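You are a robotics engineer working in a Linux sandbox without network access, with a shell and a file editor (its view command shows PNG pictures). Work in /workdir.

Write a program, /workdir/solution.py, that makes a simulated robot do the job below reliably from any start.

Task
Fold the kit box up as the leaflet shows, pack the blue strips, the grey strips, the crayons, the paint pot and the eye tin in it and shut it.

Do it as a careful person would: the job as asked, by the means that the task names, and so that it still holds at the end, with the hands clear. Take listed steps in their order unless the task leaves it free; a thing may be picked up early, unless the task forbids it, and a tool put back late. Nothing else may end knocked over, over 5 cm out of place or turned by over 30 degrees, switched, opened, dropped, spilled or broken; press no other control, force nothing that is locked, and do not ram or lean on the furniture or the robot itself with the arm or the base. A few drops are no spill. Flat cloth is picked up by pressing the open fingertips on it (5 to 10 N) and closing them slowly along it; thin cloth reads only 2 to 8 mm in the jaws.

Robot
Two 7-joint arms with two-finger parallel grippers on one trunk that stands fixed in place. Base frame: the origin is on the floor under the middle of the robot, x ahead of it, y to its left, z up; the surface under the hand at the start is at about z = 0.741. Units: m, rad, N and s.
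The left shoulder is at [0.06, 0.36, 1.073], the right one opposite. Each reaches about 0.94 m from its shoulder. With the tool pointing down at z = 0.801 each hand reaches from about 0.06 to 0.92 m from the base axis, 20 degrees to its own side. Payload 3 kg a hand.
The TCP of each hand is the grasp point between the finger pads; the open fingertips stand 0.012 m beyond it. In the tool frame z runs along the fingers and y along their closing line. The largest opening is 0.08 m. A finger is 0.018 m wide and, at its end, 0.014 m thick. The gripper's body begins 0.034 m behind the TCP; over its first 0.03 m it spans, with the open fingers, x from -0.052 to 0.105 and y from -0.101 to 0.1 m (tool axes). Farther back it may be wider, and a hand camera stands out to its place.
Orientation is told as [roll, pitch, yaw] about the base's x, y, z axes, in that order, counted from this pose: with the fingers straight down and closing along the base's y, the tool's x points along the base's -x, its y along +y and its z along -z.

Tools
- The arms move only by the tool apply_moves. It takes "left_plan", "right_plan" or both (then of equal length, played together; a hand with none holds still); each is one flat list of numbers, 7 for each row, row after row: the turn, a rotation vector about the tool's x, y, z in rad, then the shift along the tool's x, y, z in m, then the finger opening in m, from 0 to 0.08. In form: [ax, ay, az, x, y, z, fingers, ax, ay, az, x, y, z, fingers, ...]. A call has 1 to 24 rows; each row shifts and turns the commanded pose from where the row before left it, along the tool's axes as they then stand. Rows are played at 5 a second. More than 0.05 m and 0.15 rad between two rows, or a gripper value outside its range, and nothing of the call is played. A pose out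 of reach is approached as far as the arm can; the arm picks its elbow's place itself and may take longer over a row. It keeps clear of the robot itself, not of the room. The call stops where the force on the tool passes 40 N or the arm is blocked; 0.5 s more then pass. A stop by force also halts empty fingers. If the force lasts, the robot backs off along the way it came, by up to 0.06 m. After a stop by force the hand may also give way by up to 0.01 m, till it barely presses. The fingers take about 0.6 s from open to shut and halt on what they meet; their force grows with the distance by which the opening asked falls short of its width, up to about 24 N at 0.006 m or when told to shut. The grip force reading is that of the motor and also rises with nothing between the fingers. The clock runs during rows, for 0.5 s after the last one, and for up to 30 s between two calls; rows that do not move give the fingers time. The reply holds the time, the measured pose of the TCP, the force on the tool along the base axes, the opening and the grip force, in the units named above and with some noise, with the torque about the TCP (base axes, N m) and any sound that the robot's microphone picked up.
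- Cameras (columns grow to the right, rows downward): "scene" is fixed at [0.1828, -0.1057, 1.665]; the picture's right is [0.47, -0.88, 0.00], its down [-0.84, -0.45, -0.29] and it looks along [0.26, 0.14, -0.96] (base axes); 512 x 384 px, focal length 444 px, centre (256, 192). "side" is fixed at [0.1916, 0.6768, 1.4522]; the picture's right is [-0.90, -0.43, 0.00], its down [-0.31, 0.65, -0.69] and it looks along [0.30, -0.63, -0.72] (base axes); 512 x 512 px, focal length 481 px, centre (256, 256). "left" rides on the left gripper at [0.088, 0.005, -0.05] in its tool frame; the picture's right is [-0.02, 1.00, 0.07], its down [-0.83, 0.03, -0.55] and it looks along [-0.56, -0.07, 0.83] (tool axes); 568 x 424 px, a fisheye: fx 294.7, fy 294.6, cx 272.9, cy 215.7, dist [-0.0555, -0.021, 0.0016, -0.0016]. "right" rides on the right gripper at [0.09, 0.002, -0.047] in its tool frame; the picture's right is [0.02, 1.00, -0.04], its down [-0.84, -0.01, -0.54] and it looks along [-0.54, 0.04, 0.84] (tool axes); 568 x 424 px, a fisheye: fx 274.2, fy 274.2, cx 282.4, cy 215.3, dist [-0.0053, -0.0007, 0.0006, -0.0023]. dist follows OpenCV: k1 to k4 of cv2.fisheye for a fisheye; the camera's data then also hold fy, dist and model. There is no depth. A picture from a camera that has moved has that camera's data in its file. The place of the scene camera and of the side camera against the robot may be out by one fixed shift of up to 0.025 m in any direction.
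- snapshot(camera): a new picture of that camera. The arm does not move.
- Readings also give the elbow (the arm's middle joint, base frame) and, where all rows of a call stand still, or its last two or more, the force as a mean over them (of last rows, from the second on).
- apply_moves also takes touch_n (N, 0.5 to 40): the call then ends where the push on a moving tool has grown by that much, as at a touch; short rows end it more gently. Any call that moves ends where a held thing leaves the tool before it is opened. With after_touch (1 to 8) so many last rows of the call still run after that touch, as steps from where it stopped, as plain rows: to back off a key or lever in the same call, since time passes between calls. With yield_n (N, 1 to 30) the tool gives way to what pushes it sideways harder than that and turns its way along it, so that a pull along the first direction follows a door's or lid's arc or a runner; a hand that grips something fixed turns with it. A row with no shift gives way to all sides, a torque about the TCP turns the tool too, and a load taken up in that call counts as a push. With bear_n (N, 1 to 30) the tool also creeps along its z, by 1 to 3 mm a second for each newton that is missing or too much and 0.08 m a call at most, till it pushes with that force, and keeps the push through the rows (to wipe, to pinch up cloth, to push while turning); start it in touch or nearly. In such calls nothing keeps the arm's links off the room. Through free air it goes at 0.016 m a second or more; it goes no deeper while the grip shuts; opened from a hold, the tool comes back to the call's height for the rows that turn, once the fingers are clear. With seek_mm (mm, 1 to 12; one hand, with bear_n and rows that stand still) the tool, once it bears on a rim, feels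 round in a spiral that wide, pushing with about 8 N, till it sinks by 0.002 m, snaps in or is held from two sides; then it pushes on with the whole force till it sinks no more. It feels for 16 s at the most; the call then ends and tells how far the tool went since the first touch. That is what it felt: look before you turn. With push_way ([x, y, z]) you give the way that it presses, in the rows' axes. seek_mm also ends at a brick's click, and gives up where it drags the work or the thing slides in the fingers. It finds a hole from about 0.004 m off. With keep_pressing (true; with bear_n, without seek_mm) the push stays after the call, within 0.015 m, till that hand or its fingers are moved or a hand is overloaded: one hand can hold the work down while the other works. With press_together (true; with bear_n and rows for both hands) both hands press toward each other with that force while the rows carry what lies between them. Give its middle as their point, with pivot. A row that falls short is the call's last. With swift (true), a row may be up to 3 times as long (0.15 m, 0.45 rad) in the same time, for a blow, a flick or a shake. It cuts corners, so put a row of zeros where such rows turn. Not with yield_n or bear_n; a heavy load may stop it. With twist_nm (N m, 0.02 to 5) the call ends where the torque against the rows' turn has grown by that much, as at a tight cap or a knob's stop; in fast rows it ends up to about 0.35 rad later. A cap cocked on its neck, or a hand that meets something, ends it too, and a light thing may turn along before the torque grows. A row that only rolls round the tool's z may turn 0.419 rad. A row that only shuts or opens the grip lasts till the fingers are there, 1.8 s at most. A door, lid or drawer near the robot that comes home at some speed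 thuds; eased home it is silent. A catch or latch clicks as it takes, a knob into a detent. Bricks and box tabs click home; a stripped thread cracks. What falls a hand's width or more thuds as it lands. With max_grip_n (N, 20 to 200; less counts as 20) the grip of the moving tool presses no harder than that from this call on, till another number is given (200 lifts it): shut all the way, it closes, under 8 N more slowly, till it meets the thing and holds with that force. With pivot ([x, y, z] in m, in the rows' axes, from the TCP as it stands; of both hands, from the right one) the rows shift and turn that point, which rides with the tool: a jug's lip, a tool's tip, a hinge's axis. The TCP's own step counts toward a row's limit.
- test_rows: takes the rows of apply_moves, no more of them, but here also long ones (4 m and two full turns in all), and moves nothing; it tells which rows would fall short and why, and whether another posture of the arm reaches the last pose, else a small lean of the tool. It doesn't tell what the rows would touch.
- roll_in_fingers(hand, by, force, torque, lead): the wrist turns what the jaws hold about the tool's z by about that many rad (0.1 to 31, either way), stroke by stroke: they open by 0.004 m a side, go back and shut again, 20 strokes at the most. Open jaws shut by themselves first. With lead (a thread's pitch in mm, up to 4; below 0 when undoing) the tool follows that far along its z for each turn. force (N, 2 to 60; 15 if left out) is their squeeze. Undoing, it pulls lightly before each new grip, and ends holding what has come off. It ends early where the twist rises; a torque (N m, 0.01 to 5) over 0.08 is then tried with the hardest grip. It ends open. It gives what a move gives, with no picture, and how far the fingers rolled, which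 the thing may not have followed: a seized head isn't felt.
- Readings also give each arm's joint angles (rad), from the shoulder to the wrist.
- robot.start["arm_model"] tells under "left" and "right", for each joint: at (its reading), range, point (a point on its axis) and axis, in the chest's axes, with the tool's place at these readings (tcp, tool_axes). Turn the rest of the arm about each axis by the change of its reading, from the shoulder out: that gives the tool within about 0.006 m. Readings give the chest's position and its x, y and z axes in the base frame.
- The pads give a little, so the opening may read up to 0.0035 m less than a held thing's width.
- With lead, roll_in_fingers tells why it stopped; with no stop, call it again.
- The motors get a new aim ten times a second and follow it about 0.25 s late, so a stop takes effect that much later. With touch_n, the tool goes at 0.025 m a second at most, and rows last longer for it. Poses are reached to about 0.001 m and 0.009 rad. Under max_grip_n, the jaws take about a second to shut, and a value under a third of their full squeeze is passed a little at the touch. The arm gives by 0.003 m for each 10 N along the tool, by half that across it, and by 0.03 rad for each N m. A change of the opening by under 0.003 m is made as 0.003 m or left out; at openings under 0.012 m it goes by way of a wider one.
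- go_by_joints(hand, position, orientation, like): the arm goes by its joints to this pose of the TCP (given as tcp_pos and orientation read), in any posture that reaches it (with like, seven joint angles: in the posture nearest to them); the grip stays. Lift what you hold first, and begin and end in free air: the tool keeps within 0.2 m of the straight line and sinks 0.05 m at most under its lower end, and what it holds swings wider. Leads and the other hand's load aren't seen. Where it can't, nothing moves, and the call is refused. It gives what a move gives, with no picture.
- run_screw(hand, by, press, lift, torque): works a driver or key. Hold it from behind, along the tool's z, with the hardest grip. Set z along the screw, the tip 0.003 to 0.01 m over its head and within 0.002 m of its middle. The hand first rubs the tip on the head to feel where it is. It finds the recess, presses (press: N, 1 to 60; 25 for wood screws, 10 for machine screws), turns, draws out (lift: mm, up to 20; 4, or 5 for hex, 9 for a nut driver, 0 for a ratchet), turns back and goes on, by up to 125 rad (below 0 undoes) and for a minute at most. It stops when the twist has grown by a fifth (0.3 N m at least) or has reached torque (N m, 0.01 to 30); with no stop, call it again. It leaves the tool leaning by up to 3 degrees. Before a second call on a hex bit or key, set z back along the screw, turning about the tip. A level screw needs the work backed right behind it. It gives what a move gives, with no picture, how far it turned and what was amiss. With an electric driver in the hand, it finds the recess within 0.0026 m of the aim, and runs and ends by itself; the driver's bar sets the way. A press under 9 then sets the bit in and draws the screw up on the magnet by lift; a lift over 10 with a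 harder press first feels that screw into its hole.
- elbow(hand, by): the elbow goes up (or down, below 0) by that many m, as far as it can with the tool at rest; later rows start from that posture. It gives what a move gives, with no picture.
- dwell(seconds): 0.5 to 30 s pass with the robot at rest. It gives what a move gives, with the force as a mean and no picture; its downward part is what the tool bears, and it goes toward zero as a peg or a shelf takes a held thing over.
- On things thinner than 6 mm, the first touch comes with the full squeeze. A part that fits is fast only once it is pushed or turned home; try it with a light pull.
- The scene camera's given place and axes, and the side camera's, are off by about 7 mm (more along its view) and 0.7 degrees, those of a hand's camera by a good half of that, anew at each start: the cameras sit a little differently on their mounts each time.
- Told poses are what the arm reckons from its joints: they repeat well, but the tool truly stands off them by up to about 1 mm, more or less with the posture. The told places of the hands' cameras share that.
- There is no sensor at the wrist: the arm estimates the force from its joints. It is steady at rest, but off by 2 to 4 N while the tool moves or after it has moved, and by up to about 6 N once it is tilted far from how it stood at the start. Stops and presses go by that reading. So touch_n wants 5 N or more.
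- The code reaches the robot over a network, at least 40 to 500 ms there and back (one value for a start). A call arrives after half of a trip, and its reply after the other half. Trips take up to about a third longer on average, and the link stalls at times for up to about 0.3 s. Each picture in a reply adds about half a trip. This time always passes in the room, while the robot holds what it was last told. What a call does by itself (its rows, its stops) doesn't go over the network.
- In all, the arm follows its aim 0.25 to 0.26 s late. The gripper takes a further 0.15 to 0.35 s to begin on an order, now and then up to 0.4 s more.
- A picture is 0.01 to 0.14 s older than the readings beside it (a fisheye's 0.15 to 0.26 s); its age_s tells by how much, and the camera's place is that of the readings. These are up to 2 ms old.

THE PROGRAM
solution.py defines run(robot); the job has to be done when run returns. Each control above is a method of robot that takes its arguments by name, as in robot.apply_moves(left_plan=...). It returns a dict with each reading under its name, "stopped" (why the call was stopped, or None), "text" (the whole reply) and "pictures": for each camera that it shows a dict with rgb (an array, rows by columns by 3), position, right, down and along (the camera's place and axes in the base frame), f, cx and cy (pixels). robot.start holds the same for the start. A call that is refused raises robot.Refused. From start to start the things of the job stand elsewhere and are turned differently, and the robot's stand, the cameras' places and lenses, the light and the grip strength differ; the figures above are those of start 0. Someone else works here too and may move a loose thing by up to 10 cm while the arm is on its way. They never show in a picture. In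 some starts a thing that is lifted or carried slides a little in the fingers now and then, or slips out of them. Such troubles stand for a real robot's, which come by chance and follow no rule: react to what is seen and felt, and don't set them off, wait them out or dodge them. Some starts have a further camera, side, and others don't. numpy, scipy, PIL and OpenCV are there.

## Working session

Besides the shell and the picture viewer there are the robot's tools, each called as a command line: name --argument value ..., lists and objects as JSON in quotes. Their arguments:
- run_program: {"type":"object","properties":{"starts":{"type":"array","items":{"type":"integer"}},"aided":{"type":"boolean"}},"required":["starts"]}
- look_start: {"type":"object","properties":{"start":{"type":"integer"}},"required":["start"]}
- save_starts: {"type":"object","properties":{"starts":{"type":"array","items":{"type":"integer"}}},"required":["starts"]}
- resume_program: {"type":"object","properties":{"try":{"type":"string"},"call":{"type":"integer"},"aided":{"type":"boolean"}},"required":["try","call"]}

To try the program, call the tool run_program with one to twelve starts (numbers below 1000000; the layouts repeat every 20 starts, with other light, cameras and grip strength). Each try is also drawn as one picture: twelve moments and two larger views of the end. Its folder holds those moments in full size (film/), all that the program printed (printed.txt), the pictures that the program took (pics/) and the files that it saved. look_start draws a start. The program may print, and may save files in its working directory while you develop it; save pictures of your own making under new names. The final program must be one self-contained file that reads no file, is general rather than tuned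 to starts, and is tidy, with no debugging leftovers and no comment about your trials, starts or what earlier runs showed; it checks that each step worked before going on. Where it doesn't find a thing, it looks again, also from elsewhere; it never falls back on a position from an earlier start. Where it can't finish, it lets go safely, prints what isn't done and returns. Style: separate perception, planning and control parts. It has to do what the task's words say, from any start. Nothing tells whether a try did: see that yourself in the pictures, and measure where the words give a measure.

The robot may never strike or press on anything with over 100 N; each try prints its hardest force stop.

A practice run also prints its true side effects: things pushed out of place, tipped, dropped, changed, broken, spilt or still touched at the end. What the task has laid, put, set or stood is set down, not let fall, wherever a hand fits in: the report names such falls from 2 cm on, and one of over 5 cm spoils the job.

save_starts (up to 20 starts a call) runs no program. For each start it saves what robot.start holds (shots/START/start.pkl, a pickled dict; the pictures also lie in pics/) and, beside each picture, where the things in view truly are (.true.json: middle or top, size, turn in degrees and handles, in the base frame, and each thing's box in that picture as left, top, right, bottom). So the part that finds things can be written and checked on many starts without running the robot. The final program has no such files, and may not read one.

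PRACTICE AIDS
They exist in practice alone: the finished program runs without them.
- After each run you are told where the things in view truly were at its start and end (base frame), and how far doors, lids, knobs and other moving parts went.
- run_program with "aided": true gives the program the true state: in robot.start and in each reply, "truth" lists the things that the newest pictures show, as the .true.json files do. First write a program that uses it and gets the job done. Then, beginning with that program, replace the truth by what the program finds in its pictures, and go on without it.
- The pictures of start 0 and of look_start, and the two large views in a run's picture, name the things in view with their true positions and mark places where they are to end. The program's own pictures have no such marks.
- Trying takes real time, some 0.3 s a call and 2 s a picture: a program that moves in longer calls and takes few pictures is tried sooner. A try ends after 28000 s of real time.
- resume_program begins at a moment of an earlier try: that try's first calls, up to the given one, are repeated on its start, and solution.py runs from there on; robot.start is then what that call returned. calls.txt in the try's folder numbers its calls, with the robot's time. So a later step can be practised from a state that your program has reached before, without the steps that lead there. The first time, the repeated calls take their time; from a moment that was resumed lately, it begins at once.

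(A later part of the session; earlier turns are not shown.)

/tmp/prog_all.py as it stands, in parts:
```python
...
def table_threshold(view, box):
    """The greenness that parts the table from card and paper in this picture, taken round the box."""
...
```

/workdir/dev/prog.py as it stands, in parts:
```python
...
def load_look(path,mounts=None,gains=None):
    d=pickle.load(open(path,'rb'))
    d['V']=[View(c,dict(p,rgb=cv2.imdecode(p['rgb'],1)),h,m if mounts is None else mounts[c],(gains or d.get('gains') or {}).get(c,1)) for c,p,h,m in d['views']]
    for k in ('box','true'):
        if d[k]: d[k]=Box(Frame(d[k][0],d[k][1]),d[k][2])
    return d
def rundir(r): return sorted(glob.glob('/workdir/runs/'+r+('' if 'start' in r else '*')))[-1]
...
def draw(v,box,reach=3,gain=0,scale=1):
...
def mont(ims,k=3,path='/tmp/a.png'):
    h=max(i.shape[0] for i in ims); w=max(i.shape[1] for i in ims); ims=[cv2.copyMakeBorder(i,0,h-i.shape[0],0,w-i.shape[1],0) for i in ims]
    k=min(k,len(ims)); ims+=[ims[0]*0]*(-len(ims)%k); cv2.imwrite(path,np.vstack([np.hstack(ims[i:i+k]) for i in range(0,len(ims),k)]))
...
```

run_program --starts '[24,33,19,35,12,37,5,0]' --aided true

```text
start 24: the program ran to its end; ended at 1320 s after 546 calls; force stops 0; side effects: none; picture: runs/070_start24/film.png
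truly, at the start (base frame, m): kit box middle [0.528, 0.122, 0.742], turned -19.0 degrees; blue strips middle [0.536, -0.227, 0.759], turned 56.0 degrees; kit box inside top [0.528, 0.123, 0.744], turned -19.0 degrees; grey strips middle [0.585, -0.242, 0.759], turned -128.0 degrees; crayons middle [0.394, -0.184, 0.758], turned 67.0 degrees; paint pot middle [0.456, -0.173, 0.767], turned -32.0 degrees; eye tin middle [0.445, -0.259, 0.76], turned -79.0 degrees; box leaflet middle [0.816, 0.095, 0.874], turned -95.0 degrees; kit box right back ear middle [0.659, 0.183, 0.742], turned to 0.0 degrees (shut 90.0, open 0.0); kit box back wall middle [0.56, 0.217, 0.742], turned to -0.0 degrees (shut 90.0, open 0.0); kit box right lid wing middle [0.681, 0.279, 0.742], turned to 0.0 degrees (shut 90.0, open 0.0); kit box lid middle [0.59, 0.307, 0.742], turned to 0.0 degrees (shut 90.0, open 0.0); kit box right side middle [0.628, 0.088, 0.742], turned to 0.0 degrees (shut 90.0, open 0.0); packing board middle [0.489, -0.218, 0.745], turned -110.0 degrees; kit box left back ear middle [0.46, 0.25, 0.742], turned to 0.0 degrees (shut 90.0, open 0.0); kit box left lid wing middle [0.501, 0.34, 0.742], turned to 0.0 degrees (shut 90.0, open 0.0)
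truly, at the end (base frame, m): kit box middle [0.494, 0.131, 0.742], turned 0.0 degrees; blue strips middle [0.444, 0.132, 0.754], turned 90.0 degrees; kit box inside top [0.494, 0.133, 0.744], turned 0.0 degrees; grey strips middle [0.498, 0.134, 0.754], turned -90.0 degrees; crayons middle [0.472, 0.112, 0.772], turned -180.0 degrees; paint pot middle [0.539, 0.153, 0.761], turned 38.0 degrees; eye tin middle [0.471, 0.165, 0.774], turned -99.0 degrees; kit box wall top middle [0.494, 0.057, 0.789], turned to 91.1 degrees (shut 90.0, open 0.0); kit box front wall middle [0.494, 0.054, 0.766], turned to 89.4 degrees (shut 90.0, open 0.0); kit box lid flap middle [0.494, 0.066, 0.774], turned to 88.0 degrees (shut 90.0, open 0.0); kit box inner wall middle [0.494, 0.061, 0.766], turned to 88.1 degrees (shut 90.0, open 0.0); kit box back wall middle [0.494, 0.209, 0.766], turned to 87.2 degrees (shut 90.0, open 0.0); kit box right front ear middle [0.547, 0.058, 0.766], turned to 89.6 degrees (shut 90.0, open 0.0); kit box left front ear middle [0.441, 0.058, 0.766], turned to 89.6 degrees (shut 90.0, open 0.0); kit box right back ear middle [0.549, 0.204, 0.766], turned to 89.4 degrees (shut 90.0, open 0.0); kit box left back ear middle [0.439, 0.205, 0.766], turned to 89.4 degrees (shut 90.0, open 0.0)
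truly, parts that move: kit box right back ear turns from 90 (shut) to 0 (open) degrees: 0 at the start, -25.1 to 163 on the way, 89.4 at the end; kit box back wall turns from 90 (shut) to 0 (open) degrees: -0 at the start, -1.5 to 90.7 on the way, 87.2 at the end; kit box right lid wing turns from 90 (shut) to 0 (open) degrees: 0 at the start, 0 to 161.7 on the way, 93.7 at the end; kit box lid turns from 90 (shut) to 0 (open) degrees: 0 at the start, -3.1 to 91.4 on the way, 91.4 at the end; kit box right side turns from 90 (shut) to 0 (open) degrees: 0 at the start, 0 to 145 on the way, 89.3 at the end; kit box left back ear turns from 90 (shut) to 0 (open) degrees: 0 at the start, -13.3 to 162.7 on the way, 89.4 at the end; kit box left lid wing turns from 90 (shut) to 0 (open) degrees: 0 at the start, 0 to 160.1 on the way, 92.6 at the end; kit box lid flap turns from 90 (shut) to 0 (open) degrees: 0 at the start, 0 to 120.9 on the way, 88 at the end

start 33: the program ran to its end; ended at 1294 s after 558 calls; force stops 0; side effects: none; picture: runs/070_start33/film.png
truly, at the start (base frame, m): kit box middle [0.513, 0.2, 0.746], turned 25.0 degrees; blue strips middle [0.601, -0.058, 0.763], turned 82.0 degrees; kit box inside top [0.512, 0.202, 0.748], turned 25.0 degrees; grey strips middle [0.552, -0.088, 0.763], turned 80.0 degrees; crayons middle [0.415, -0.123, 0.762], turned 84.0 degrees; paint pot middle [0.489, -0.033, 0.769], turned 51.0 degrees; eye tin middle [0.495, -0.118, 0.763], turned 66.0 degrees; kit box back wall middle [0.47, 0.291, 0.746], turned to -0.0 degrees (shut 90.0, open 0.0); kit box left back ear middle [0.375, 0.246, 0.746], turned to 0.0 degrees (shut 90.0, open 0.0); kit box right back ear middle [0.566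, 0.335, 0.746], turned to 0.0 degrees (shut 90.0, open 0.0); kit box left side middle [0.418, 0.156, 0.746], turned to 0.0 degrees (shut 90.0, open 0.0); kit box lid middle [0.43, 0.377, 0.746], turned to 0.0 degrees (shut 90.0, open 0.0); kit box right side middle [0.608, 0.245, 0.746], turned to 0.0 degrees (shut 90.0, open 0.0); packing board middle [0.513, -0.099, 0.749], turned -85.0 degrees; kit box left lid wing middle [0.343, 0.339, 0.746], turned to 0.0 degrees (shut 90.0, open 0.0); kit box right lid wing middle [0.515, 0.42, 0.746], turned to 0.0 degrees (shut 90.0, open 0.0)
truly, at the end (base frame, m): kit box middle [0.454, 0.211, 0.746], turned 2.0 degrees; blue strips middle [0.404, 0.212, 0.758], turned 92.0 degrees; kit box inside top [0.454, 0.213, 0.748], turned 2.0 degrees; grey strips middle [0.457, 0.213, 0.758], turned 91.0 degrees; crayons middle [0.435, 0.193, 0.776], turned -178.0 degrees; paint pot middle [0.499, 0.233, 0.764], turned 122.0 degrees; eye tin middle [0.429, 0.241, 0.777], turned 47.0 degrees; kit box wall top middle [0.456, 0.138, 0.794], turned to 87.7 degrees (shut 90.0, open 0.0); kit box front wall middle [0.456, 0.134, 0.77], turned to 89.4 degrees (shut 90.0, open 0.0); kit box lid flap middle [0.456, 0.146, 0.776], turned to 87.5 degrees (shut 90.0, open 0.0); kit box inner wall middle [0.456, 0.142, 0.771], turned to 91.4 degrees (shut 90.0, open 0.0); kit box back wall middle [0.452, 0.289, 0.77], turned to 87.3 degrees (shut 90.0, open 0.0); kit box right front ear middle [0.509, 0.139, 0.77], turned to 89.6 degrees (shut 90.0, open 0.0); kit box left front ear middle [0.404, 0.136, 0.77], turned to 89.6 degrees (shut 90.0, open 0.0); kit box left back ear middle [0.397, 0.283, 0.77], turned to 89.4 degrees (shut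 90.0, open 0.0); kit box right back ear middle [0.508, 0.286, 0.77], turned to 89.4 degrees (shut 90.0, open 0.0)
truly, parts that move: kit box back wall turns from 90 (shut) to 0 (open) degrees: -0 at the start, -0.5 to 90.6 on the way, 87.3 at the end; kit box left back ear turns from 90 (shut) to 0 (open) degrees: 0 at the start, -10.2 to 163.1 on the way, 89.4 at the end; kit box right back ear turns from 90 (shut) to 0 (open) degrees: 0 at the start, -26.5 to 162.2 on the way, 89.4 at the end; kit box left side turns from 90 (shut) to 0 (open) degrees: 0 at the start, 0 to 144.3 on the way, 89.2 at the end; kit box lid turns from 90 (shut) to 0 (open) degrees: 0 at the start, -1 to 92 on the way, 92 at the end; kit box right side turns from 90 (shut) to 0 (open) degrees: 0 at the start, 0 to 145.6 on the way, 89.2 at the end; kit box left lid wing turns from 90 (shut) to 0 (open) degrees: 0 at the start, 0 to 159.6 on the way, 92.2 at the end; kit box right lid wing turns from 90 (shut) to 0 (open) degrees: 0 at the start, 0 to 160.4 on the way, 92.8 at the end

start 19: the program ran to its end; ended at 1365 s after 635 calls; force stops 0; side effects: none; picture: runs/070_start19/film.png
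truly, at the start (base frame, m): kit box middle [0.498, 0.215, 0.749], turned 34.0 degrees; blue strips middle [0.603, -0.098, 0.766], turned 97.0 degrees; kit box inside top [0.497, 0.216, 0.75], turned 34.0 degrees; grey strips middle [0.554, -0.1, 0.766], turned 89.0 degrees; crayons middle [0.432, -0.121, 0.765], turned 83.0 degrees; paint pot middle [0.489, -0.059, 0.775], turned -169.0 degrees; eye tin middle [0.487, -0.17, 0.767], turned -83.0 degrees; packing board middle [0.521, -0.118, 0.752], turned -94.0 degrees; kit box right side middle [0.585, 0.274, 0.749], turned to 0.0 degrees (shut 90.0, open 0.0); kit box right back ear middle [0.529, 0.356, 0.749], turned to 0.0 degrees (shut 90.0, open 0.0); kit box back wall middle [0.442, 0.298, 0.749], turned to -0.0 degrees (shut 90.0, open 0.0); box leaflet middle [0.779, 0.24, 0.88], turned -72.0 degrees; kit box right front ear middle [0.643, 0.189, 0.749], turned to -0.0 degrees (shut 90.0, open 0.0); kit box front wall middle [0.555, 0.132, 0.749], turned to -0.0 degrees (shut 90.0, open 0.0); kit box right lid wing middle [0.466, 0.432, 0.749], turned to 0.0 degrees (shut 90.0, open 0.0); kit box left side middle [0.411, 0.156, 0.749], turned to 0.0 degrees (shut 90.0, open 0.0)
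truly, at the end (base frame, m): kit box middle [0.451, 0.197, 0.749], turned 0.0 degrees; blue strips middle [0.4, 0.2, 0.76], turned 91.0 degrees; kit box inside top [0.451, 0.198, 0.75], turned 0.0 degrees; grey strips middle [0.452, 0.2, 0.76], turned 90.0 degrees; crayons middle [0.43, 0.18, 0.779], turned -179.0 degrees; paint pot middle [0.497, 0.221, 0.769], turned -99.0 degrees; eye tin middle [0.426, 0.228, 0.78], turned -102.0 degrees; kit box wall top middle [0.452, 0.123, 0.796], turned to 88.2 degrees (shut 90.0, open 0.0); kit box front wall middle [0.452, 0.12, 0.773], turned to 89.4 degrees (shut 90.0, open 0.0); kit box lid flap middle [0.451, 0.131, 0.779], turned to 87.6 degrees (shut 90.0, open 0.0); kit box inner wall middle [0.452, 0.127, 0.773], turned to 90.9 degrees (shut 90.0, open 0.0); kit box back wall middle [0.45, 0.274, 0.773], turned to 87.2 degrees (shut 90.0, open 0.0); kit box right front ear middle [0.504, 0.124, 0.773], turned to 89.6 degrees (shut 90.0, open 0.0); kit box left front ear middle [0.399, 0.123, 0.773], turned to 89.6 degrees (shut 90.0, open 0.0); kit box right back ear middle [0.506, 0.271, 0.773], turned to 89.4 degrees (shut 90.0, open 0.0); kit box left back ear middle [0.395, 0.27, 0.773], turned to 89.4 degrees (shut 90.0, open 0.0)
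truly, parts that move: kit box right side turns from 90 (shut) to 0 (open) degrees: 0 at the start, 0 to 144.9 on the way, 89.2 at the end; kit box right back ear turns from 90 (shut) to 0 (open) degrees: 0 at the start, -24.8 to 162.9 on the way, 89.4 at the end; kit box back wall turns from 90 (shut) to 0 (open) degrees: -0 at the start, -1.1 to 90.6 on the way, 87.2 at the end; kit box right front ear turns from 90 (shut) to 0 (open) degrees: -0 at the start, -11.3 to 162.8 on the way, 89.6 at the end; kit box front wall turns from 90 (shut) to 0 (open) degrees: -0 at the start, -0 to 90.6 on the way, 89.4 at the end; kit box right lid wing turns from 90 (shut) to 0 (open) degrees: 0 at the start, 0 to 160.9 on the way, 92.7 at the end; kit box left side turns from 90 (shut) to 0 (open) degrees: 0 at the start, 0 to 144.8 on the way, 89.2 at the end; kit box left back ear turns from 90 (shut) to 0 (open) degrees: 0 at the start, -11.1 to 162.8 on the way, 89.4 at the end

start 35: the program ran to its end; ended at 1266 s after 530 calls; force stops 1, the hardest at 40 N; side effects: none; picture: runs/070_start35/film.png
truly, at the start (base frame, m): kit box middle [0.577, 0.155, 0.738], turned 14.0 degrees; blue strips middle [0.602, -0.141, 0.754], turned -99.0 degrees; kit box inside top [0.576, 0.157, 0.74], turned 14.0 degrees; grey strips middle [0.666, -0.134, 0.754], turned -80.0 degrees; crayons middle [0.482, -0.14, 0.753], turned 93.0 degrees; paint pot middle [0.54, -0.11, 0.761], turned 63.0 degrees; eye tin middle [0.545, -0.176, 0.755], turned 141.0 degrees; kit box back wall middle [0.553, 0.253, 0.738], turned to -0.0 degrees (shut 90.0, open 0.0); kit box right side middle [0.679, 0.181, 0.738], turned to 0.0 degrees (shut 90.0, open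 0.0); kit box front wall middle [0.601, 0.058, 0.738], turned to -0.0 degrees (shut 90.0, open 0.0); kit box left side middle [0.475, 0.13, 0.738], turned to 0.0 degrees (shut 90.0, open 0.0); kit box wall top middle [0.607, 0.032, 0.738], turned to -0.0 degrees (shut 90.0, open 0.0); kit box right back ear middle [0.655, 0.277, 0.738], turned to 0.0 degrees (shut 90.0, open 0.0); kit box left back ear middle [0.451, 0.227, 0.738], turned to 0.0 degrees (shut 90.0, open 0.0); kit box right front ear middle [0.703, 0.081, 0.738], turned to -0.0 degrees (shut 90.0, open 0.0); kit box left front ear middle [0.5, 0.031, 0.738], turned to -0.0 degrees (shut 90.0, open 0.0)
truly, at the end (base frame, m): kit box middle [0.482, 0.187, 0.738], turned 0.0 degrees; blue strips middle [0.432, 0.188, 0.749], turned -90.0 degrees; kit box inside top [0.482, 0.189, 0.74], turned 0.0 degrees; grey strips middle [0.485, 0.189, 0.749], turned -93.0 degrees; crayons middle [0.459, 0.169, 0.767], turned 179.0 degrees; paint pot middle [0.542, -0.11, 0.761], turned 64.0 degrees; eye tin middle [0.545, -0.176, 0.755], turned 141.0 degrees; kit box wall top middle [0.482, 0.113, 0.785], turned to 87.8 degrees (shut 90.0, open 0.0); kit box left front ear middle [0.429, 0.114, 0.762], turned to 89.6 degrees (shut 90.0, open 0.0); kit box inner wall middle [0.482, 0.117, 0.762], turned to 91.3 degrees (shut 90.0, open 0.0); kit box front wall middle [0.482, 0.11, 0.762], turned to 89.4 degrees (shut 90.0, open 0.0); kit box right front ear middle [0.534, 0.113, 0.762], turned to 89.6 degrees (shut 90.0, open 0.0); kit box left side middle [0.4, 0.187, 0.762], turned to 89.2 degrees (shut 90.0, open 0.0); kit box lid flap middle [0.483, 0.394, 0.888], turned to 65.5 degrees (shut 90.0, open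 0.0); kit box right side middle [0.564, 0.187, 0.762], turned to 89.2 degrees (shut 90.0, open 0.0); kit box left back ear middle [0.427, 0.261, 0.762], turned to 89.5 degrees (shut 90.0, open 0.0)
truly, parts that move: kit box back wall turns from 90 (shut) to 0 (open) degrees: -0 at the start, -0.4 to 90.5 on the way, 43.7 at the end; kit box right side turns from 90 (shut) to 0 (open) degrees: 0 at the start, 0 to 146 on the way, 89.2 at the end; kit box front wall turns from 90 (shut) to 0 (open) degrees: -0 at the start, -0 to 90.5 on the way, 89.4 at the end; kit box left side turns from 90 (shut) to 0 (open) degrees: 0 at the start, 0 to 146 on the way, 89.2 at the end; kit box wall top turns from 90 (shut) to 0 (open) degrees: -0 at the start, -0 to 92.8 on the way, 87.8 at the end; kit box right back ear turns from 90 (shut) to 0 (open) degrees: 0 at the start, -27.8 to 166.2 on the way, 88.9 at the end; kit box left back ear turns from 90 (shut) to 0 (open) degrees: 0 at the start, -13.5 to 162.6 on the way, 89.5 at the end; kit box right front ear turns from 90 (shut) to 0 (open) degrees: -0 at the start, -13.3 to 162.3 on the way, 89.6 at the end
FAILED pack the paint pot could not pack the paint pot

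start 12: the program ran to its end; ended at 1584 s after 680 calls; force stops 0; side effects: none; picture: runs/070_start12/film.png
truly, at the start (base frame, m): kit box middle [0.501, 0.116, 0.74], turned -11.0 degrees; blue strips middle [0.527, -0.198, 0.755], turned 84.0 degrees; kit box inside top [0.501, 0.118, 0.741], turned -11.0 degrees; grey strips middle [0.594, -0.193, 0.755], turned -107.0 degrees; crayons middle [0.415, -0.164, 0.755], turned 79.0 degrees; paint pot middle [0.476, -0.14, 0.762], turned 115.0 degrees; eye tin middle [0.471, -0.215, 0.757], turned -175.0 degrees; kit box right side middle [0.604, 0.096, 0.74], turned to 0.0 degrees (shut 90.0, open 0.0); kit box front wall middle [0.481, 0.018, 0.74], turned to -0.0 degrees (shut 90.0, open 0.0); kit box wall top middle [0.476, -0.009, 0.74], turned to -0.0 degrees (shut 90.0, open 0.0); kit box back wall middle [0.52, 0.214, 0.74], turned to -0.0 degrees (shut 90.0, open 0.0); kit box right front ear middle [0.584, -0.005, 0.74], turned to -0.0 degrees (shut 90.0, open 0.0); kit box left side middle [0.398, 0.137, 0.74], turned to 0.0 degrees (shut 90.0, open 0.0); kit box inner wall middle [0.471, -0.035, 0.74], turned to 0.0 degrees (shut 90.0, open 0.0); kit box right back ear middle [0.623, 0.193, 0.74], turned to 0.0 degrees (shut 90.0, open 0.0); kit box left front ear middle [0.378, 0.036, 0.74], turned to -0.0 degrees (shut 90.0, open 0.0)
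truly, at the end (base frame, m): kit box middle [0.469, 0.146, 0.74], turned 0.0 degrees; blue strips middle [0.42, 0.146, 0.75], turned 90.0 degrees; kit box inside top [0.469, 0.148, 0.741], turned 0.0 degrees; grey strips middle [0.474, 0.154, 0.75], turned -90.0 degrees; crayons middle [0.417, -0.164, 0.755], turned 79.0 degrees; paint pot middle [0.476, -0.14, 0.762], turned 115.0 degrees; eye tin middle [0.471, -0.215, 0.757], turned -175.0 degrees; kit box lid flap middle [0.469, 0.362, 0.881], turned to 66.6 degrees (shut 90.0, open 0.0); packing board middle [0.505, -0.175, 0.742], turned -98.0 degrees; kit box lid middle [0.469, 0.313, 0.817], turned to -0.4 degrees (shut 90.0, open 0.0); kit box right lid wing middle [0.545, 0.304, 0.832], turned to 92.2 degrees (shut 90.0, open 0.0); kit box left lid wing middle [0.393, 0.303, 0.832], turned to 92.3 degrees (shut 90.0, open 0.0); kit box wall top middle [0.47, 0.073, 0.787], turned to 83.8 degrees (shut 90.0, open 0.0); kit box left front ear middle [0.417, 0.073, 0.764], turned to 89.6 degrees (shut 90.0, open 0.0); kit box front wall middle [0.47, 0.069, 0.763], turned to 89.4 degrees (shut 90.0, open 0.0); kit box inner wall middle [0.47, 0.077, 0.764], turned to 95.2 degrees (shut 90.0, open 0.0)
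truly, parts that move: kit box right side turns from 90 (shut) to 0 (open) degrees: 0 at the start, 0 to 145.2 on the way, 89.2 at the end; kit box front wall turns from 90 (shut) to 0 (open) degrees: -0 at the start, -0 to 90.6 on the way, 89.4 at the end; kit box wall top turns from 90 (shut) to 0 (open) degrees: -0 at the start, -0 to 97.6 on the way, 83.8 at the end; kit box back wall turns from 90 (shut) to 0 (open) degrees: -0 at the start, -0.3 to 90.5 on the way, 40.8 at the end; kit box right front ear turns from 90 (shut) to 0 (open) degrees: -0 at the start, -11.9 to 164.3 on the way, 89.6 at the end; kit box left side turns from 90 (shut) to 0 (open) degrees: 0 at the start, 0 to 145.6 on the way, 89.2 at the end; kit box inner wall turns from 90 (shut) to 0 (open) degrees: 0 at the start, 0 to 106.7 on the way, 95.2 at the end; kit box right back ear turns from 90 (shut) to 0 (open) degrees: 0 at the start, -25.5 to 164.2 on the way, 88.8 at the end
FAILED pack the crayons could not pack the crayons

start 37: the program ran to its end; ended at 1185 s after 564 calls; force stops 1, the hardest at 40 N; side effects: none; picture: runs/070_start37/film.png
truly, at the start (base frame, m): kit box middle [0.482, 0.195, 0.748], turned -1.0 degrees; blue strips middle [0.55, -0.159, 0.763], turned -67.0 degrees; kit box inside top [0.482, 0.197, 0.749], turned -1.0 degrees; grey strips middle [0.629, -0.147, 0.763], turned 81.0 degrees; crayons middle [0.421, -0.092, 0.763], turned 56.0 degrees; paint pot middle [0.504, -0.073, 0.77], turned 164.0 degrees; eye tin middle [0.459, -0.163, 0.766], turned -179.0 degrees; kit box back wall middle [0.484, 0.296, 0.748], turned to -0.0 degrees (shut 90.0, open 0.0); kit box right side middle [0.587, 0.193, 0.748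], turned to 0.0 degrees (shut 90.0, open 0.0); kit box right back ear middle [0.589, 0.293, 0.748], turned to 0.0 degrees (shut 90.0, open 0.0); kit box front wall middle [0.48, 0.095, 0.748], turned to -0.0 degrees (shut 90.0, open 0.0); kit box left side middle [0.377, 0.197, 0.748], turned to 0.0 degrees (shut 90.0, open 0.0); kit box left back ear middle [0.379, 0.297, 0.748], turned to 0.0 degrees (shut 90.0, open 0.0); kit box lid middle [0.486, 0.391, 0.748], turned to 0.0 degrees (shut 90.0, open 0.0); kit box right front ear middle [0.585, 0.091, 0.748], turned to -0.0 degrees (shut 90.0, open 0.0); kit box right lid wing middle [0.581, 0.392, 0.748], turned to 0.0 degrees (shut 90.0, open 0.0)
truly, at the end (base frame, m): kit box middle [0.452, 0.206, 0.748], turned 0.0 degrees; blue strips middle [0.401, 0.206, 0.759], turned -89.0 degrees; kit box inside top [0.452, 0.208, 0.749], turned 0.0 degrees; grey strips middle [0.455, 0.207, 0.759], turned 91.0 degrees; crayons middle [0.425, 0.185, 0.776], turned -179.0 degrees; paint pot middle [0.498, 0.227, 0.765], turned -125.0 degrees; eye tin middle [0.43, 0.234, 0.779], turned 162.0 degrees; kit box wall top middle [0.452, 0.133, 0.796], turned to 81.8 degrees (shut 90.0, open 0.0); kit box front wall middle [0.452, 0.129, 0.772], turned to 89.4 degrees (shut 90.0, open 0.0); kit box lid flap middle [0.452, 0.141, 0.779], turned to 87.8 degrees (shut 90.0, open 0.0); kit box inner wall middle [0.452, 0.136, 0.773], turned to 97.2 degrees (shut 90.0, open 0.0); kit box back wall middle [0.451, 0.284, 0.772], turned to 87.2 degrees (shut 90.0, open 0.0); kit box right front ear middle [0.505, 0.133, 0.772], turned to 89.6 degrees (shut 90.0, open 0.0); kit box left front ear middle [0.4, 0.132, 0.772], turned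 to 89.6 degrees (shut 90.0, open 0.0); kit box right back ear middle [0.507, 0.28, 0.772], turned to 89.4 degrees (shut 90.0, open 0.0); kit box left back ear middle [0.396, 0.279, 0.772], turned to 89.4 degrees (shut 90.0, open 0.0)
truly, parts that move: kit box back wall turns from 90 (shut) to 0 (open) degrees: -0 at the start, -1.6 to 90.6 on the way, 87.2 at the end; kit box right side turns from 90 (shut) to 0 (open) degrees: 0 at the start, 0 to 145.3 on the way, 89.2 at the end; kit box right back ear turns from 90 (shut) to 0 (open) degrees: 0 at the start, -25.8 to 163.1 on the way, 89.4 at the end; kit box front wall turns from 90 (shut) to 0 (open) degrees: -0 at the start, -0 to 90.7 on the way, 89.4 at the end; kit box left side turns from 90 (shut) to 0 (open) degrees: 0 at the start, 0 to 144.4 on the way, 89.2 at the end; kit box left back ear turns from 90 (shut) to 0 (open) degrees: 0 at the start, -10.5 to 163.1 on the way, 89.4 at the end; kit box lid turns from 90 (shut) to 0 (open) degrees: 0 at the start, -3.6 to 91.7 on the way, 91.7 at the end; kit box right front ear turns from 90 (shut) to 0 (open) degrees: -0 at the start, -12.1 to 162.5 on the way, 89.6 at the end

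start 5: the program ran to its end; ended at 1291 s after 620 calls; force stops 0; side effects: none; picture: runs/070_start5/film.png
truly, at the start (base frame, m): kit box middle [0.512, 0.174, 0.733], turned 20.0 degrees; blue strips middle [0.595, -0.072, 0.748], turned 117.0 degrees; kit box inside top [0.511, 0.176, 0.734], turned 20.0 degrees; grey strips middle [0.551, -0.121, 0.748], turned -69.0 degrees; crayons middle [0.416, -0.165, 0.749], turned 114.0 degrees; paint pot middle [0.453, -0.098, 0.757], turned 35.0 degrees; eye tin middle [0.495, -0.164, 0.75], turned 164.0 degrees; kit box back wall middle [0.477, 0.268, 0.733], turned to -0.0 degrees (shut 90.0, open 0.0); kit box right back ear middle [0.575, 0.304, 0.733], turned to 0.0 degrees (shut 90.0, open 0.0); kit box right side middle [0.61, 0.211, 0.733], turned to 0.0 degrees (shut 90.0, open 0.0); packing board middle [0.505, -0.122, 0.735], turned -73.0 degrees; kit box lid middle [0.444, 0.358, 0.733], turned to 0.0 degrees (shut 90.0, open 0.0); kit box right lid wing middle [0.531, 0.393, 0.733], turned to 0.0 degrees (shut 90.0, open 0.0); kit box left back ear middle [0.378, 0.231, 0.733], turned to 0.0 degrees (shut 90.0, open 0.0); kit box left side middle [0.413, 0.138, 0.733], turned to 0.0 degrees (shut 90.0, open 0.0); kit box front wall middle [0.546, 0.08, 0.733], turned to -0.0 degrees (shut 90.0, open 0.0)
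truly, at the end (base frame, m): kit box middle [0.449, 0.21, 0.733], turned -2.0 degrees; blue strips middle [0.398, 0.216, 0.743], turned 88.0 degrees; kit box inside top [0.449, 0.212, 0.734], turned -2.0 degrees; grey strips middle [0.451, 0.213, 0.743], turned -92.0 degrees; crayons middle [0.423, 0.189, 0.761], turned 178.0 degrees; paint pot middle [0.495, 0.23, 0.752], turned 105.0 degrees; eye tin middle [0.493, -0.162, 0.75], turned 163.0 degrees; packing board middle [0.505, -0.122, 0.735], turned -73.0 degrees; kit box lid flap middle [0.456, 0.418, 0.882], turned to 64.5 degrees (shut 90.0, open 0.0); kit box lid middle [0.454, 0.373, 0.815], turned to 0.2 degrees (shut 90.0, open 0.0); kit box right lid wing middle [0.53, 0.36, 0.83], turned to 92.5 degrees (shut 90.0, open 0.0); kit box left lid wing middle [0.378, 0.365, 0.83], turned to 92.3 degrees (shut 90.0, open 0.0); kit box wall top middle [0.446, 0.137, 0.78], turned to 82.3 degrees (shut 90.0, open 0.0); kit box right front ear middle [0.499, 0.135, 0.757], turned to 89.6 degrees (shut 90.0, open 0.0); kit box front wall middle [0.446, 0.134, 0.757], turned to 89.4 degrees (shut 90.0, open 0.0); kit box back wall middle [0.452, 0.304, 0.749], turned to 43.5 degrees (shut 90.0, open 0.0)
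truly, parts that move: kit box back wall turns from 90 (shut) to 0 (open) degrees: -0 at the start, -1.6 to 90.5 on the way, 43.5 at the end; kit box right back ear turns from 90 (shut) to 0 (open) degrees: 0 at the start, -26.9 to 163.4 on the way, 88.6 at the end; kit box right side turns from 90 (shut) to 0 (open) degrees: 0 at the start, 0 to 145.7 on the way, 89.2 at the end; kit box lid turns from 90 (shut) to 0 (open) degrees: 0 at the start, -3.3 to 11.6 on the way, 0.2 at the end; kit box right lid wing turns from 90 (shut) to 0 (open) degrees: 0 at the start, 0 to 160.8 on the way, 92.5 at the end; kit box left back ear turns from 90 (shut) to 0 (open) degrees: 0 at the start, -10.3 to 163.1 on the way, 86.8 at the end; kit box left side turns from 90 (shut) to 0 (open) degrees: 0 at the start, 0 to 144.3 on the way, 89.2 at the end; kit box front wall turns from 90 (shut) to 0 (open) degrees: -0 at the start, -0 to 90.6 on the way, 89.4 at the end
FAILED pack the eye tin could not pack the eye tin

start 0: the program ran to its end; ended at 1153 s after 542 calls; force stops 0; side effects: none; picture: runs/070_start0/film.png
truly, at the start (base frame, m): kit box middle [0.48, 0.16, 0.742], turned 0.0 degrees; blue strips middle [0.534, -0.163, 0.757], turned 83.0 degrees; kit box inside top [0.48, 0.162, 0.744], turned 0.0 degrees; grey strips middle [0.601, -0.14, 0.757], turned 68.0 degrees; crayons middle [0.418, -0.084, 0.757], turned 76.0 degrees; paint pot middle [0.501, -0.069, 0.766], turned 143.0 degrees; eye tin middle [0.451, -0.168, 0.759], turned 137.0 degrees; packing board middle [0.502, -0.129, 0.745], turned -106.0 degrees; kit box front wall middle [0.48, 0.06, 0.742], turned to -0.0 degrees (shut 90.0, open 0.0); kit box wall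 top middle [0.479, 0.033, 0.742], turned to -0.0 degrees (shut 90.0, open 0.0); kit box right side middle [0.585, 0.16, 0.742], turned to 0.0 degrees (shut 90.0, open 0.0); kit box right front ear middle [0.585, 0.057, 0.742], turned to -0.0 degrees (shut 90.0, open 0.0); kit box inner wall middle [0.479, 0.007, 0.742], turned to 0.0 degrees (shut 90.0, open 0.0); kit box left side middle [0.375, 0.161, 0.742], turned to 0.0 degrees (shut 90.0, open 0.0); kit box back wall middle [0.481, 0.261, 0.742], turned to -0.0 degrees (shut 90.0, open 0.0); kit box left front ear middle [0.375, 0.058, 0.742], turned to -0.0 degrees (shut 90.0, open 0.0)
truly, at the end (base frame, m): kit box middle [0.454, 0.196, 0.742], turned 0.0 degrees; blue strips middle [0.402, 0.196, 0.753], turned 90.0 degrees; kit box inside top [0.454, 0.198, 0.744], turned 0.0 degrees; grey strips middle [0.454, 0.197, 0.753], turned 90.0 degrees; crayons middle [0.427, 0.176, 0.77], turned 180.0 degrees; paint pot middle [0.499, 0.217, 0.762], turned -147.0 degrees; eye tin middle [0.428, 0.228, 0.772], turned 116.0 degrees; kit box wall top middle [0.453, 0.123, 0.789], turned to 87.6 degrees (shut 90.0, open 0.0); kit box front wall middle [0.453, 0.119, 0.766], turned to 89.4 degrees (shut 90.0, open 0.0); kit box lid flap middle [0.453, 0.131, 0.773], turned to 87.7 degrees (shut 90.0, open 0.0); kit box inner wall middle [0.453, 0.127, 0.766], turned to 91.5 degrees (shut 90.0, open 0.0); kit box back wall middle [0.454, 0.274, 0.766], turned to 87.2 degrees (shut 90.0, open 0.0); kit box right front ear middle [0.506, 0.123, 0.766], turned to 89.6 degrees (shut 90.0, open 0.0); kit box left front ear middle [0.401, 0.123, 0.766], turned to 89.6 degrees (shut 90.0, open 0.0); kit box right back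 ear middle [0.51, 0.269, 0.766], turned to 89.4 degrees (shut 90.0, open 0.0); kit box left back ear middle [0.399, 0.27, 0.766], turned to 89.4 degrees (shut 90.0, open 0.0)
truly, parts that move: kit box front wall turns from 90 (shut) to 0 (open) degrees: -0 at the start, -0 to 90.5 on the way, 89.4 at the end; kit box wall top turns from 90 (shut) to 0 (open) degrees: -0 at the start, -0 to 97.7 on the way, 87.6 at the end; kit box right side turns from 90 (shut) to 0 (open) degrees: 0 at the start, 0 to 145.5 on the way, 89.2 at the end; kit box right front ear turns from 90 (shut) to 0 (open) degrees: -0 at the start, -12.5 to 162.8 on the way, 89.6 at the end; kit box inner wall turns from 90 (shut) to 0 (open) degrees: 0 at the start, 0 to 106.5 on the way, 91.5 at the end; kit box left side turns from 90 (shut) to 0 (open) degrees: 0 at the start, 0 to 145 on the way, 89.2 at the end; kit box back wall turns from 90 (shut) to 0 (open) degrees: -0 at the start, -1 to 90.6 on the way, 87.2 at the end; kit box left front ear turns from 90 (shut) to 0 (open) degrees: -0 at the start, -25.1 to 165.6 on the way, 89.6 at the end
```

```bash
cd /workdir; for s in 24 33 19 35 12 37 5 0; do echo "--- $s"; grep -E "SAY|FAILED|REFUSED|STOP the f" runs/070_start$s/log.txt | sed -E 's/\| STOP.*at/STOP/' | cut -c1-150 | uniq -c; done; for s in 35 12 5; do echo "--- $s"; awk '/^== /{b=""} {b=b"\n"$0} /FAILED/{print b; exit}' runs/070_start$s/log.txt | grep THING | head -9 | cut -c1-150; done
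```

```text
--- 24
--- 33
--- 19
      1   SAY lock the front wall: the tabs have not clicked home
      3   SAY lock the front wall: the box is not to be seen
--- 35
      1 #339 ease_off<release | r[0.8,154.7,5.9] F[0,1,-1] g60.0 STOP 40 N
      1   SAY pack the paint pot: the box is not to be seen
      1   SAY pack the paint pot: the box has moved
      3   SAY pack the paint pot: something is in the hand's way
      1 FAILED could not pack the paint pot
--- 12
      5   SAY pack the crayons: the box has moved
      1 FAILED could not pack the crayons
--- 37
      1 #62 press<lift_flap | r[-137.8,-61.7,0.4] F[1,0,2] g0.0 | H[-1,0,4] | box[6, 0, 0] y0 STOP 40 N
      1   SAY fold the sides up: stopped in row 3 (left hand): the force on the tool passed its limit at 40 N (the readings are from after the stop); the comm
--- 5
      1   SAY pack the paint pot: the paint pot has moved
      5   SAY pack the eye tin: the box is not to be seen
      1 FAILED could not pack the eye tin
--- 0
--- 35
  THING#467 paint pot 0.89 [  63.4 -295.9   41.2] y-117 tilt0 err[-0.5 -0.1  0.4] -0 L-0.6
  THING#467 eye tin 0.94 [  69.8 -361.4   28.3] y140 tilt0 err[-0.   0.2  0.5] -1 L-1.4
  THING#470 paint pot 0.84 [  63.9 -296.5   41.2] y-118 tilt0 err[-0.1 -0.8  0.4] -1 L-0.6
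  THING#475 paint pot 0.75 [  64.  -296.9   41.2] y-118 tilt0 err[ 0.  -1.1  0.4] -1 L-0.6
  THING#491 paint pot 0.89 [  64.2 -295.4   40.7] y-117 tilt0 err[-0.7  0.4 -0.1] 0 L-0.5
  THING#491 eye tin 0.94 [  70.  -361.6   27.5] y141 tilt0 err[ 0.2  0.  -0.3] -0 L-1.2
  THING#494 paint pot 0.84 [  64.5 -295.1   40.7] y-117 tilt0 err[-0.4  0.6 -0.1] -0 L-0.5
  THING#499 paint pot 0.76 [  65.3 -294.8   40.7] y-117 tilt0 err[-0.7 -0.  -0.1] -1 L-0.5
--- 12
  THING#431 crayons 0.91 [ -52.5 -312.2   26. ] y79 tilt0 err[0.1 0.  0.5] 0 L-0.1
  THING#431 paint pot 0.90 [   8.4 -288.6   40.5] y115 tilt0 err[ 0.  -0.6  1. ] 0 L-0.9
  THING#431 eye tin 0.94 [   3.1 -362.9   29.2] y-175 tilt1 err[-0.5  0.1  0.8] -0 L-1.3
  THING#434 crayons 0.61 [ -52.8 -311.9   26. ] y79 tilt0 err[-0.3  0.3  0.5] 0 L-0.1
  THING#439 crayons 0.78 [ -52.3 -312.1   26. ] y79 tilt0 err[0.2 0.1 0.5] 0 L-0.1
  THING#500 crayons 0.91 [ -51.1 -312.9   26.1] y79 tilt0 err[-0.2 -0.6  0.6] 0 L-0.1
  THING#500 paint pot 0.91 [   8.8 -288.3   40. ] y116 tilt0 err[-0.1 -0.4  0.6] 1 L-0.9
  THING#500 eye tin 0.94 [   3.8 -362.7   29.3] y-175 tilt1 err[-0.8  0.2  0.9] -0 L-1.3
  THING#503 crayons 0.62 [ -51.3 -312.7   26.1] y79 tilt0 err[-0.4 -0.3  0.6] -0 L-0.1
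--- 5
  THING#506 eye tin 0.91 [  61.2 -372.5   29.4] y164 tilt0 err[0.7 0.3 0.2] -0 L-1.5
  THING#509 eye tin 0.87 [  60.4 -372.1   29.4] y164 tilt0 err[-0.1  0.8  0.2] -0 L-1.5
  THING#514 eye tin 0.75 [  60.1 -372.2   29.4] y164 tilt0 err[-0.4  0.6  0.2] -0 L-1.5
  THING#530 eye tin 0.91 [  61.  -371.5   29.3] y163 tilt0 err[0.5 0.4 0. ] -1 L-1.5
  THING#533 eye tin 0.87 [  60.5 -370.8   29.3] y164 tilt0 err[0.  1.1 0. ] -0 L-1.5
  THING#538 eye tin 0.74 [  60.4 -370.9   29.3] y164 tilt0 err[-0.1  1.   0. ] -0 L-1.5
  THING#554 eye tin 0.91 [  59.7 -371.2   30. ] y163 tilt0 err[0.2 0.7 0.8] -1 L-1.6
  THING#557 eye tin 0.87 [  59.4 -371.4   30. ] y164 tilt0 err[-0.1  0.5  0.8] -0 L-1.6
  THING#562 eye tin 0.73 [  59.6 -372.    30. ] y164 tilt0 err[ 0.1 -0.1  0.8] -0 L-1.6
```

```bash
cd /workdir && for s in 35 12 5; do echo "--- $s"; awk '/^== 7/{f=1} f' runs/070_start$s/log.txt | grep -E "FIT#|SAY" | sed -E 's/\[[^]]*\] y[-0-9.]+//; s/ +/ /g; s/FIT//' | awk '/SAY/{print l; l=""; n++; if(n>=2) exit; next} {c[$1]++; if(c[$1]%2==0) l=l" |"$0}' | rev | cut -c1-420 | rev; done; cd dev; cat > t1.py <<'E'
from prog import *
ims=[];gs=[]
for a in sys.argv[1:]:
    r,n=a.split(':')
    d=load_look(rundir(r)+f'/look{int(n):03d}.pkl')
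    for v in d['V']:
        ims.append(draw(v,d['true']))
        g=np.nan_to_num(v.greenness-np.nan_to_num(table_threshold(v,d['true']))); gs.append(cv2.applyColorMap(np.clip(128+g*1500,0,255).astype(np.uint8),cv2.COLORMAP_JET))
mont(ims+gs,len(ims))
E
ls ../runs/070_start35/look4[78]* ../runs/070_start12/look44* ../runs/070_start5/look51*
```

```text
--- 35
--- 12
--- 5
../runs/070_start12/look443.pkl
../runs/070_start35/look470.pkl
../runs/070_start35/look475.pkl
../runs/070_start35/look479.pkl
../runs/070_start35/look488.pkl
../runs/070_start5/look514.pkl
../runs/070_start5/look518.pklbash: rev: command not found
bash: rev: command not found
bash: rev: command not found
bash: rev: command not found
bash: rev: command not found
bash: rev: command not found
```

```bash
cd /workdir && for a in 35:479 35:503 12:443 5:518; do echo "--- $a"; grep "FIT#${a#*:} " runs/070_start${a%:*}/log.txt | sed -E 's/\[[^]]*\] y[-0-9.]+//; s/ +/ /g; s/FIT//' | tr '\n' '|'; echo; done; cd dev; python3 t1.py 070_start35:479 070_start12:443 070_start5:518
```

```text
--- 35:479
 #479 n49 0.24 err[18.8 -1.1 -0.7] 0.4 | #479 n50 0.25 err[18.4 -1.1 -0.7] 0.1 | #479 n56 0.38 err[ 33.9 -44.6 -0.7] 0.5 | #479 n60 0.39 err[ 34.1 -44.8 -0.7] 0.8 |
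--- 35:503
 #503 n63 0.34 err[28.2 -0.7 -0.7] 0.3 | #503 n86 0.43 err[33.7 -0.7 -0.7] 0.4 | #503 n33 0.21 err[ 21.9 -83.5 -0.7] -11.2 | #503 n30 0.19 err[ 22.6 -83.6 -0.7] -11.1 |
--- 12:443
 #443 n71 0.70 err[-22.1 -1.7 -0.1] 0.3 | #443 n71 0.70 err[-22. -1.7 -0.1] 0.3 | #443 n57 0.36 err[34.4 -1.8 -0.1] 0.2 | #443 n55 0.35 err[34.5 -1.8 -0.1] 0.3 |
--- 5:518
 #518 n44 0.52 err[ 0.3 -1.6 -0.3] -0.2 | #518 n47 0.55 err[-0.3 -1.8 -0.3] -0.0 |
```

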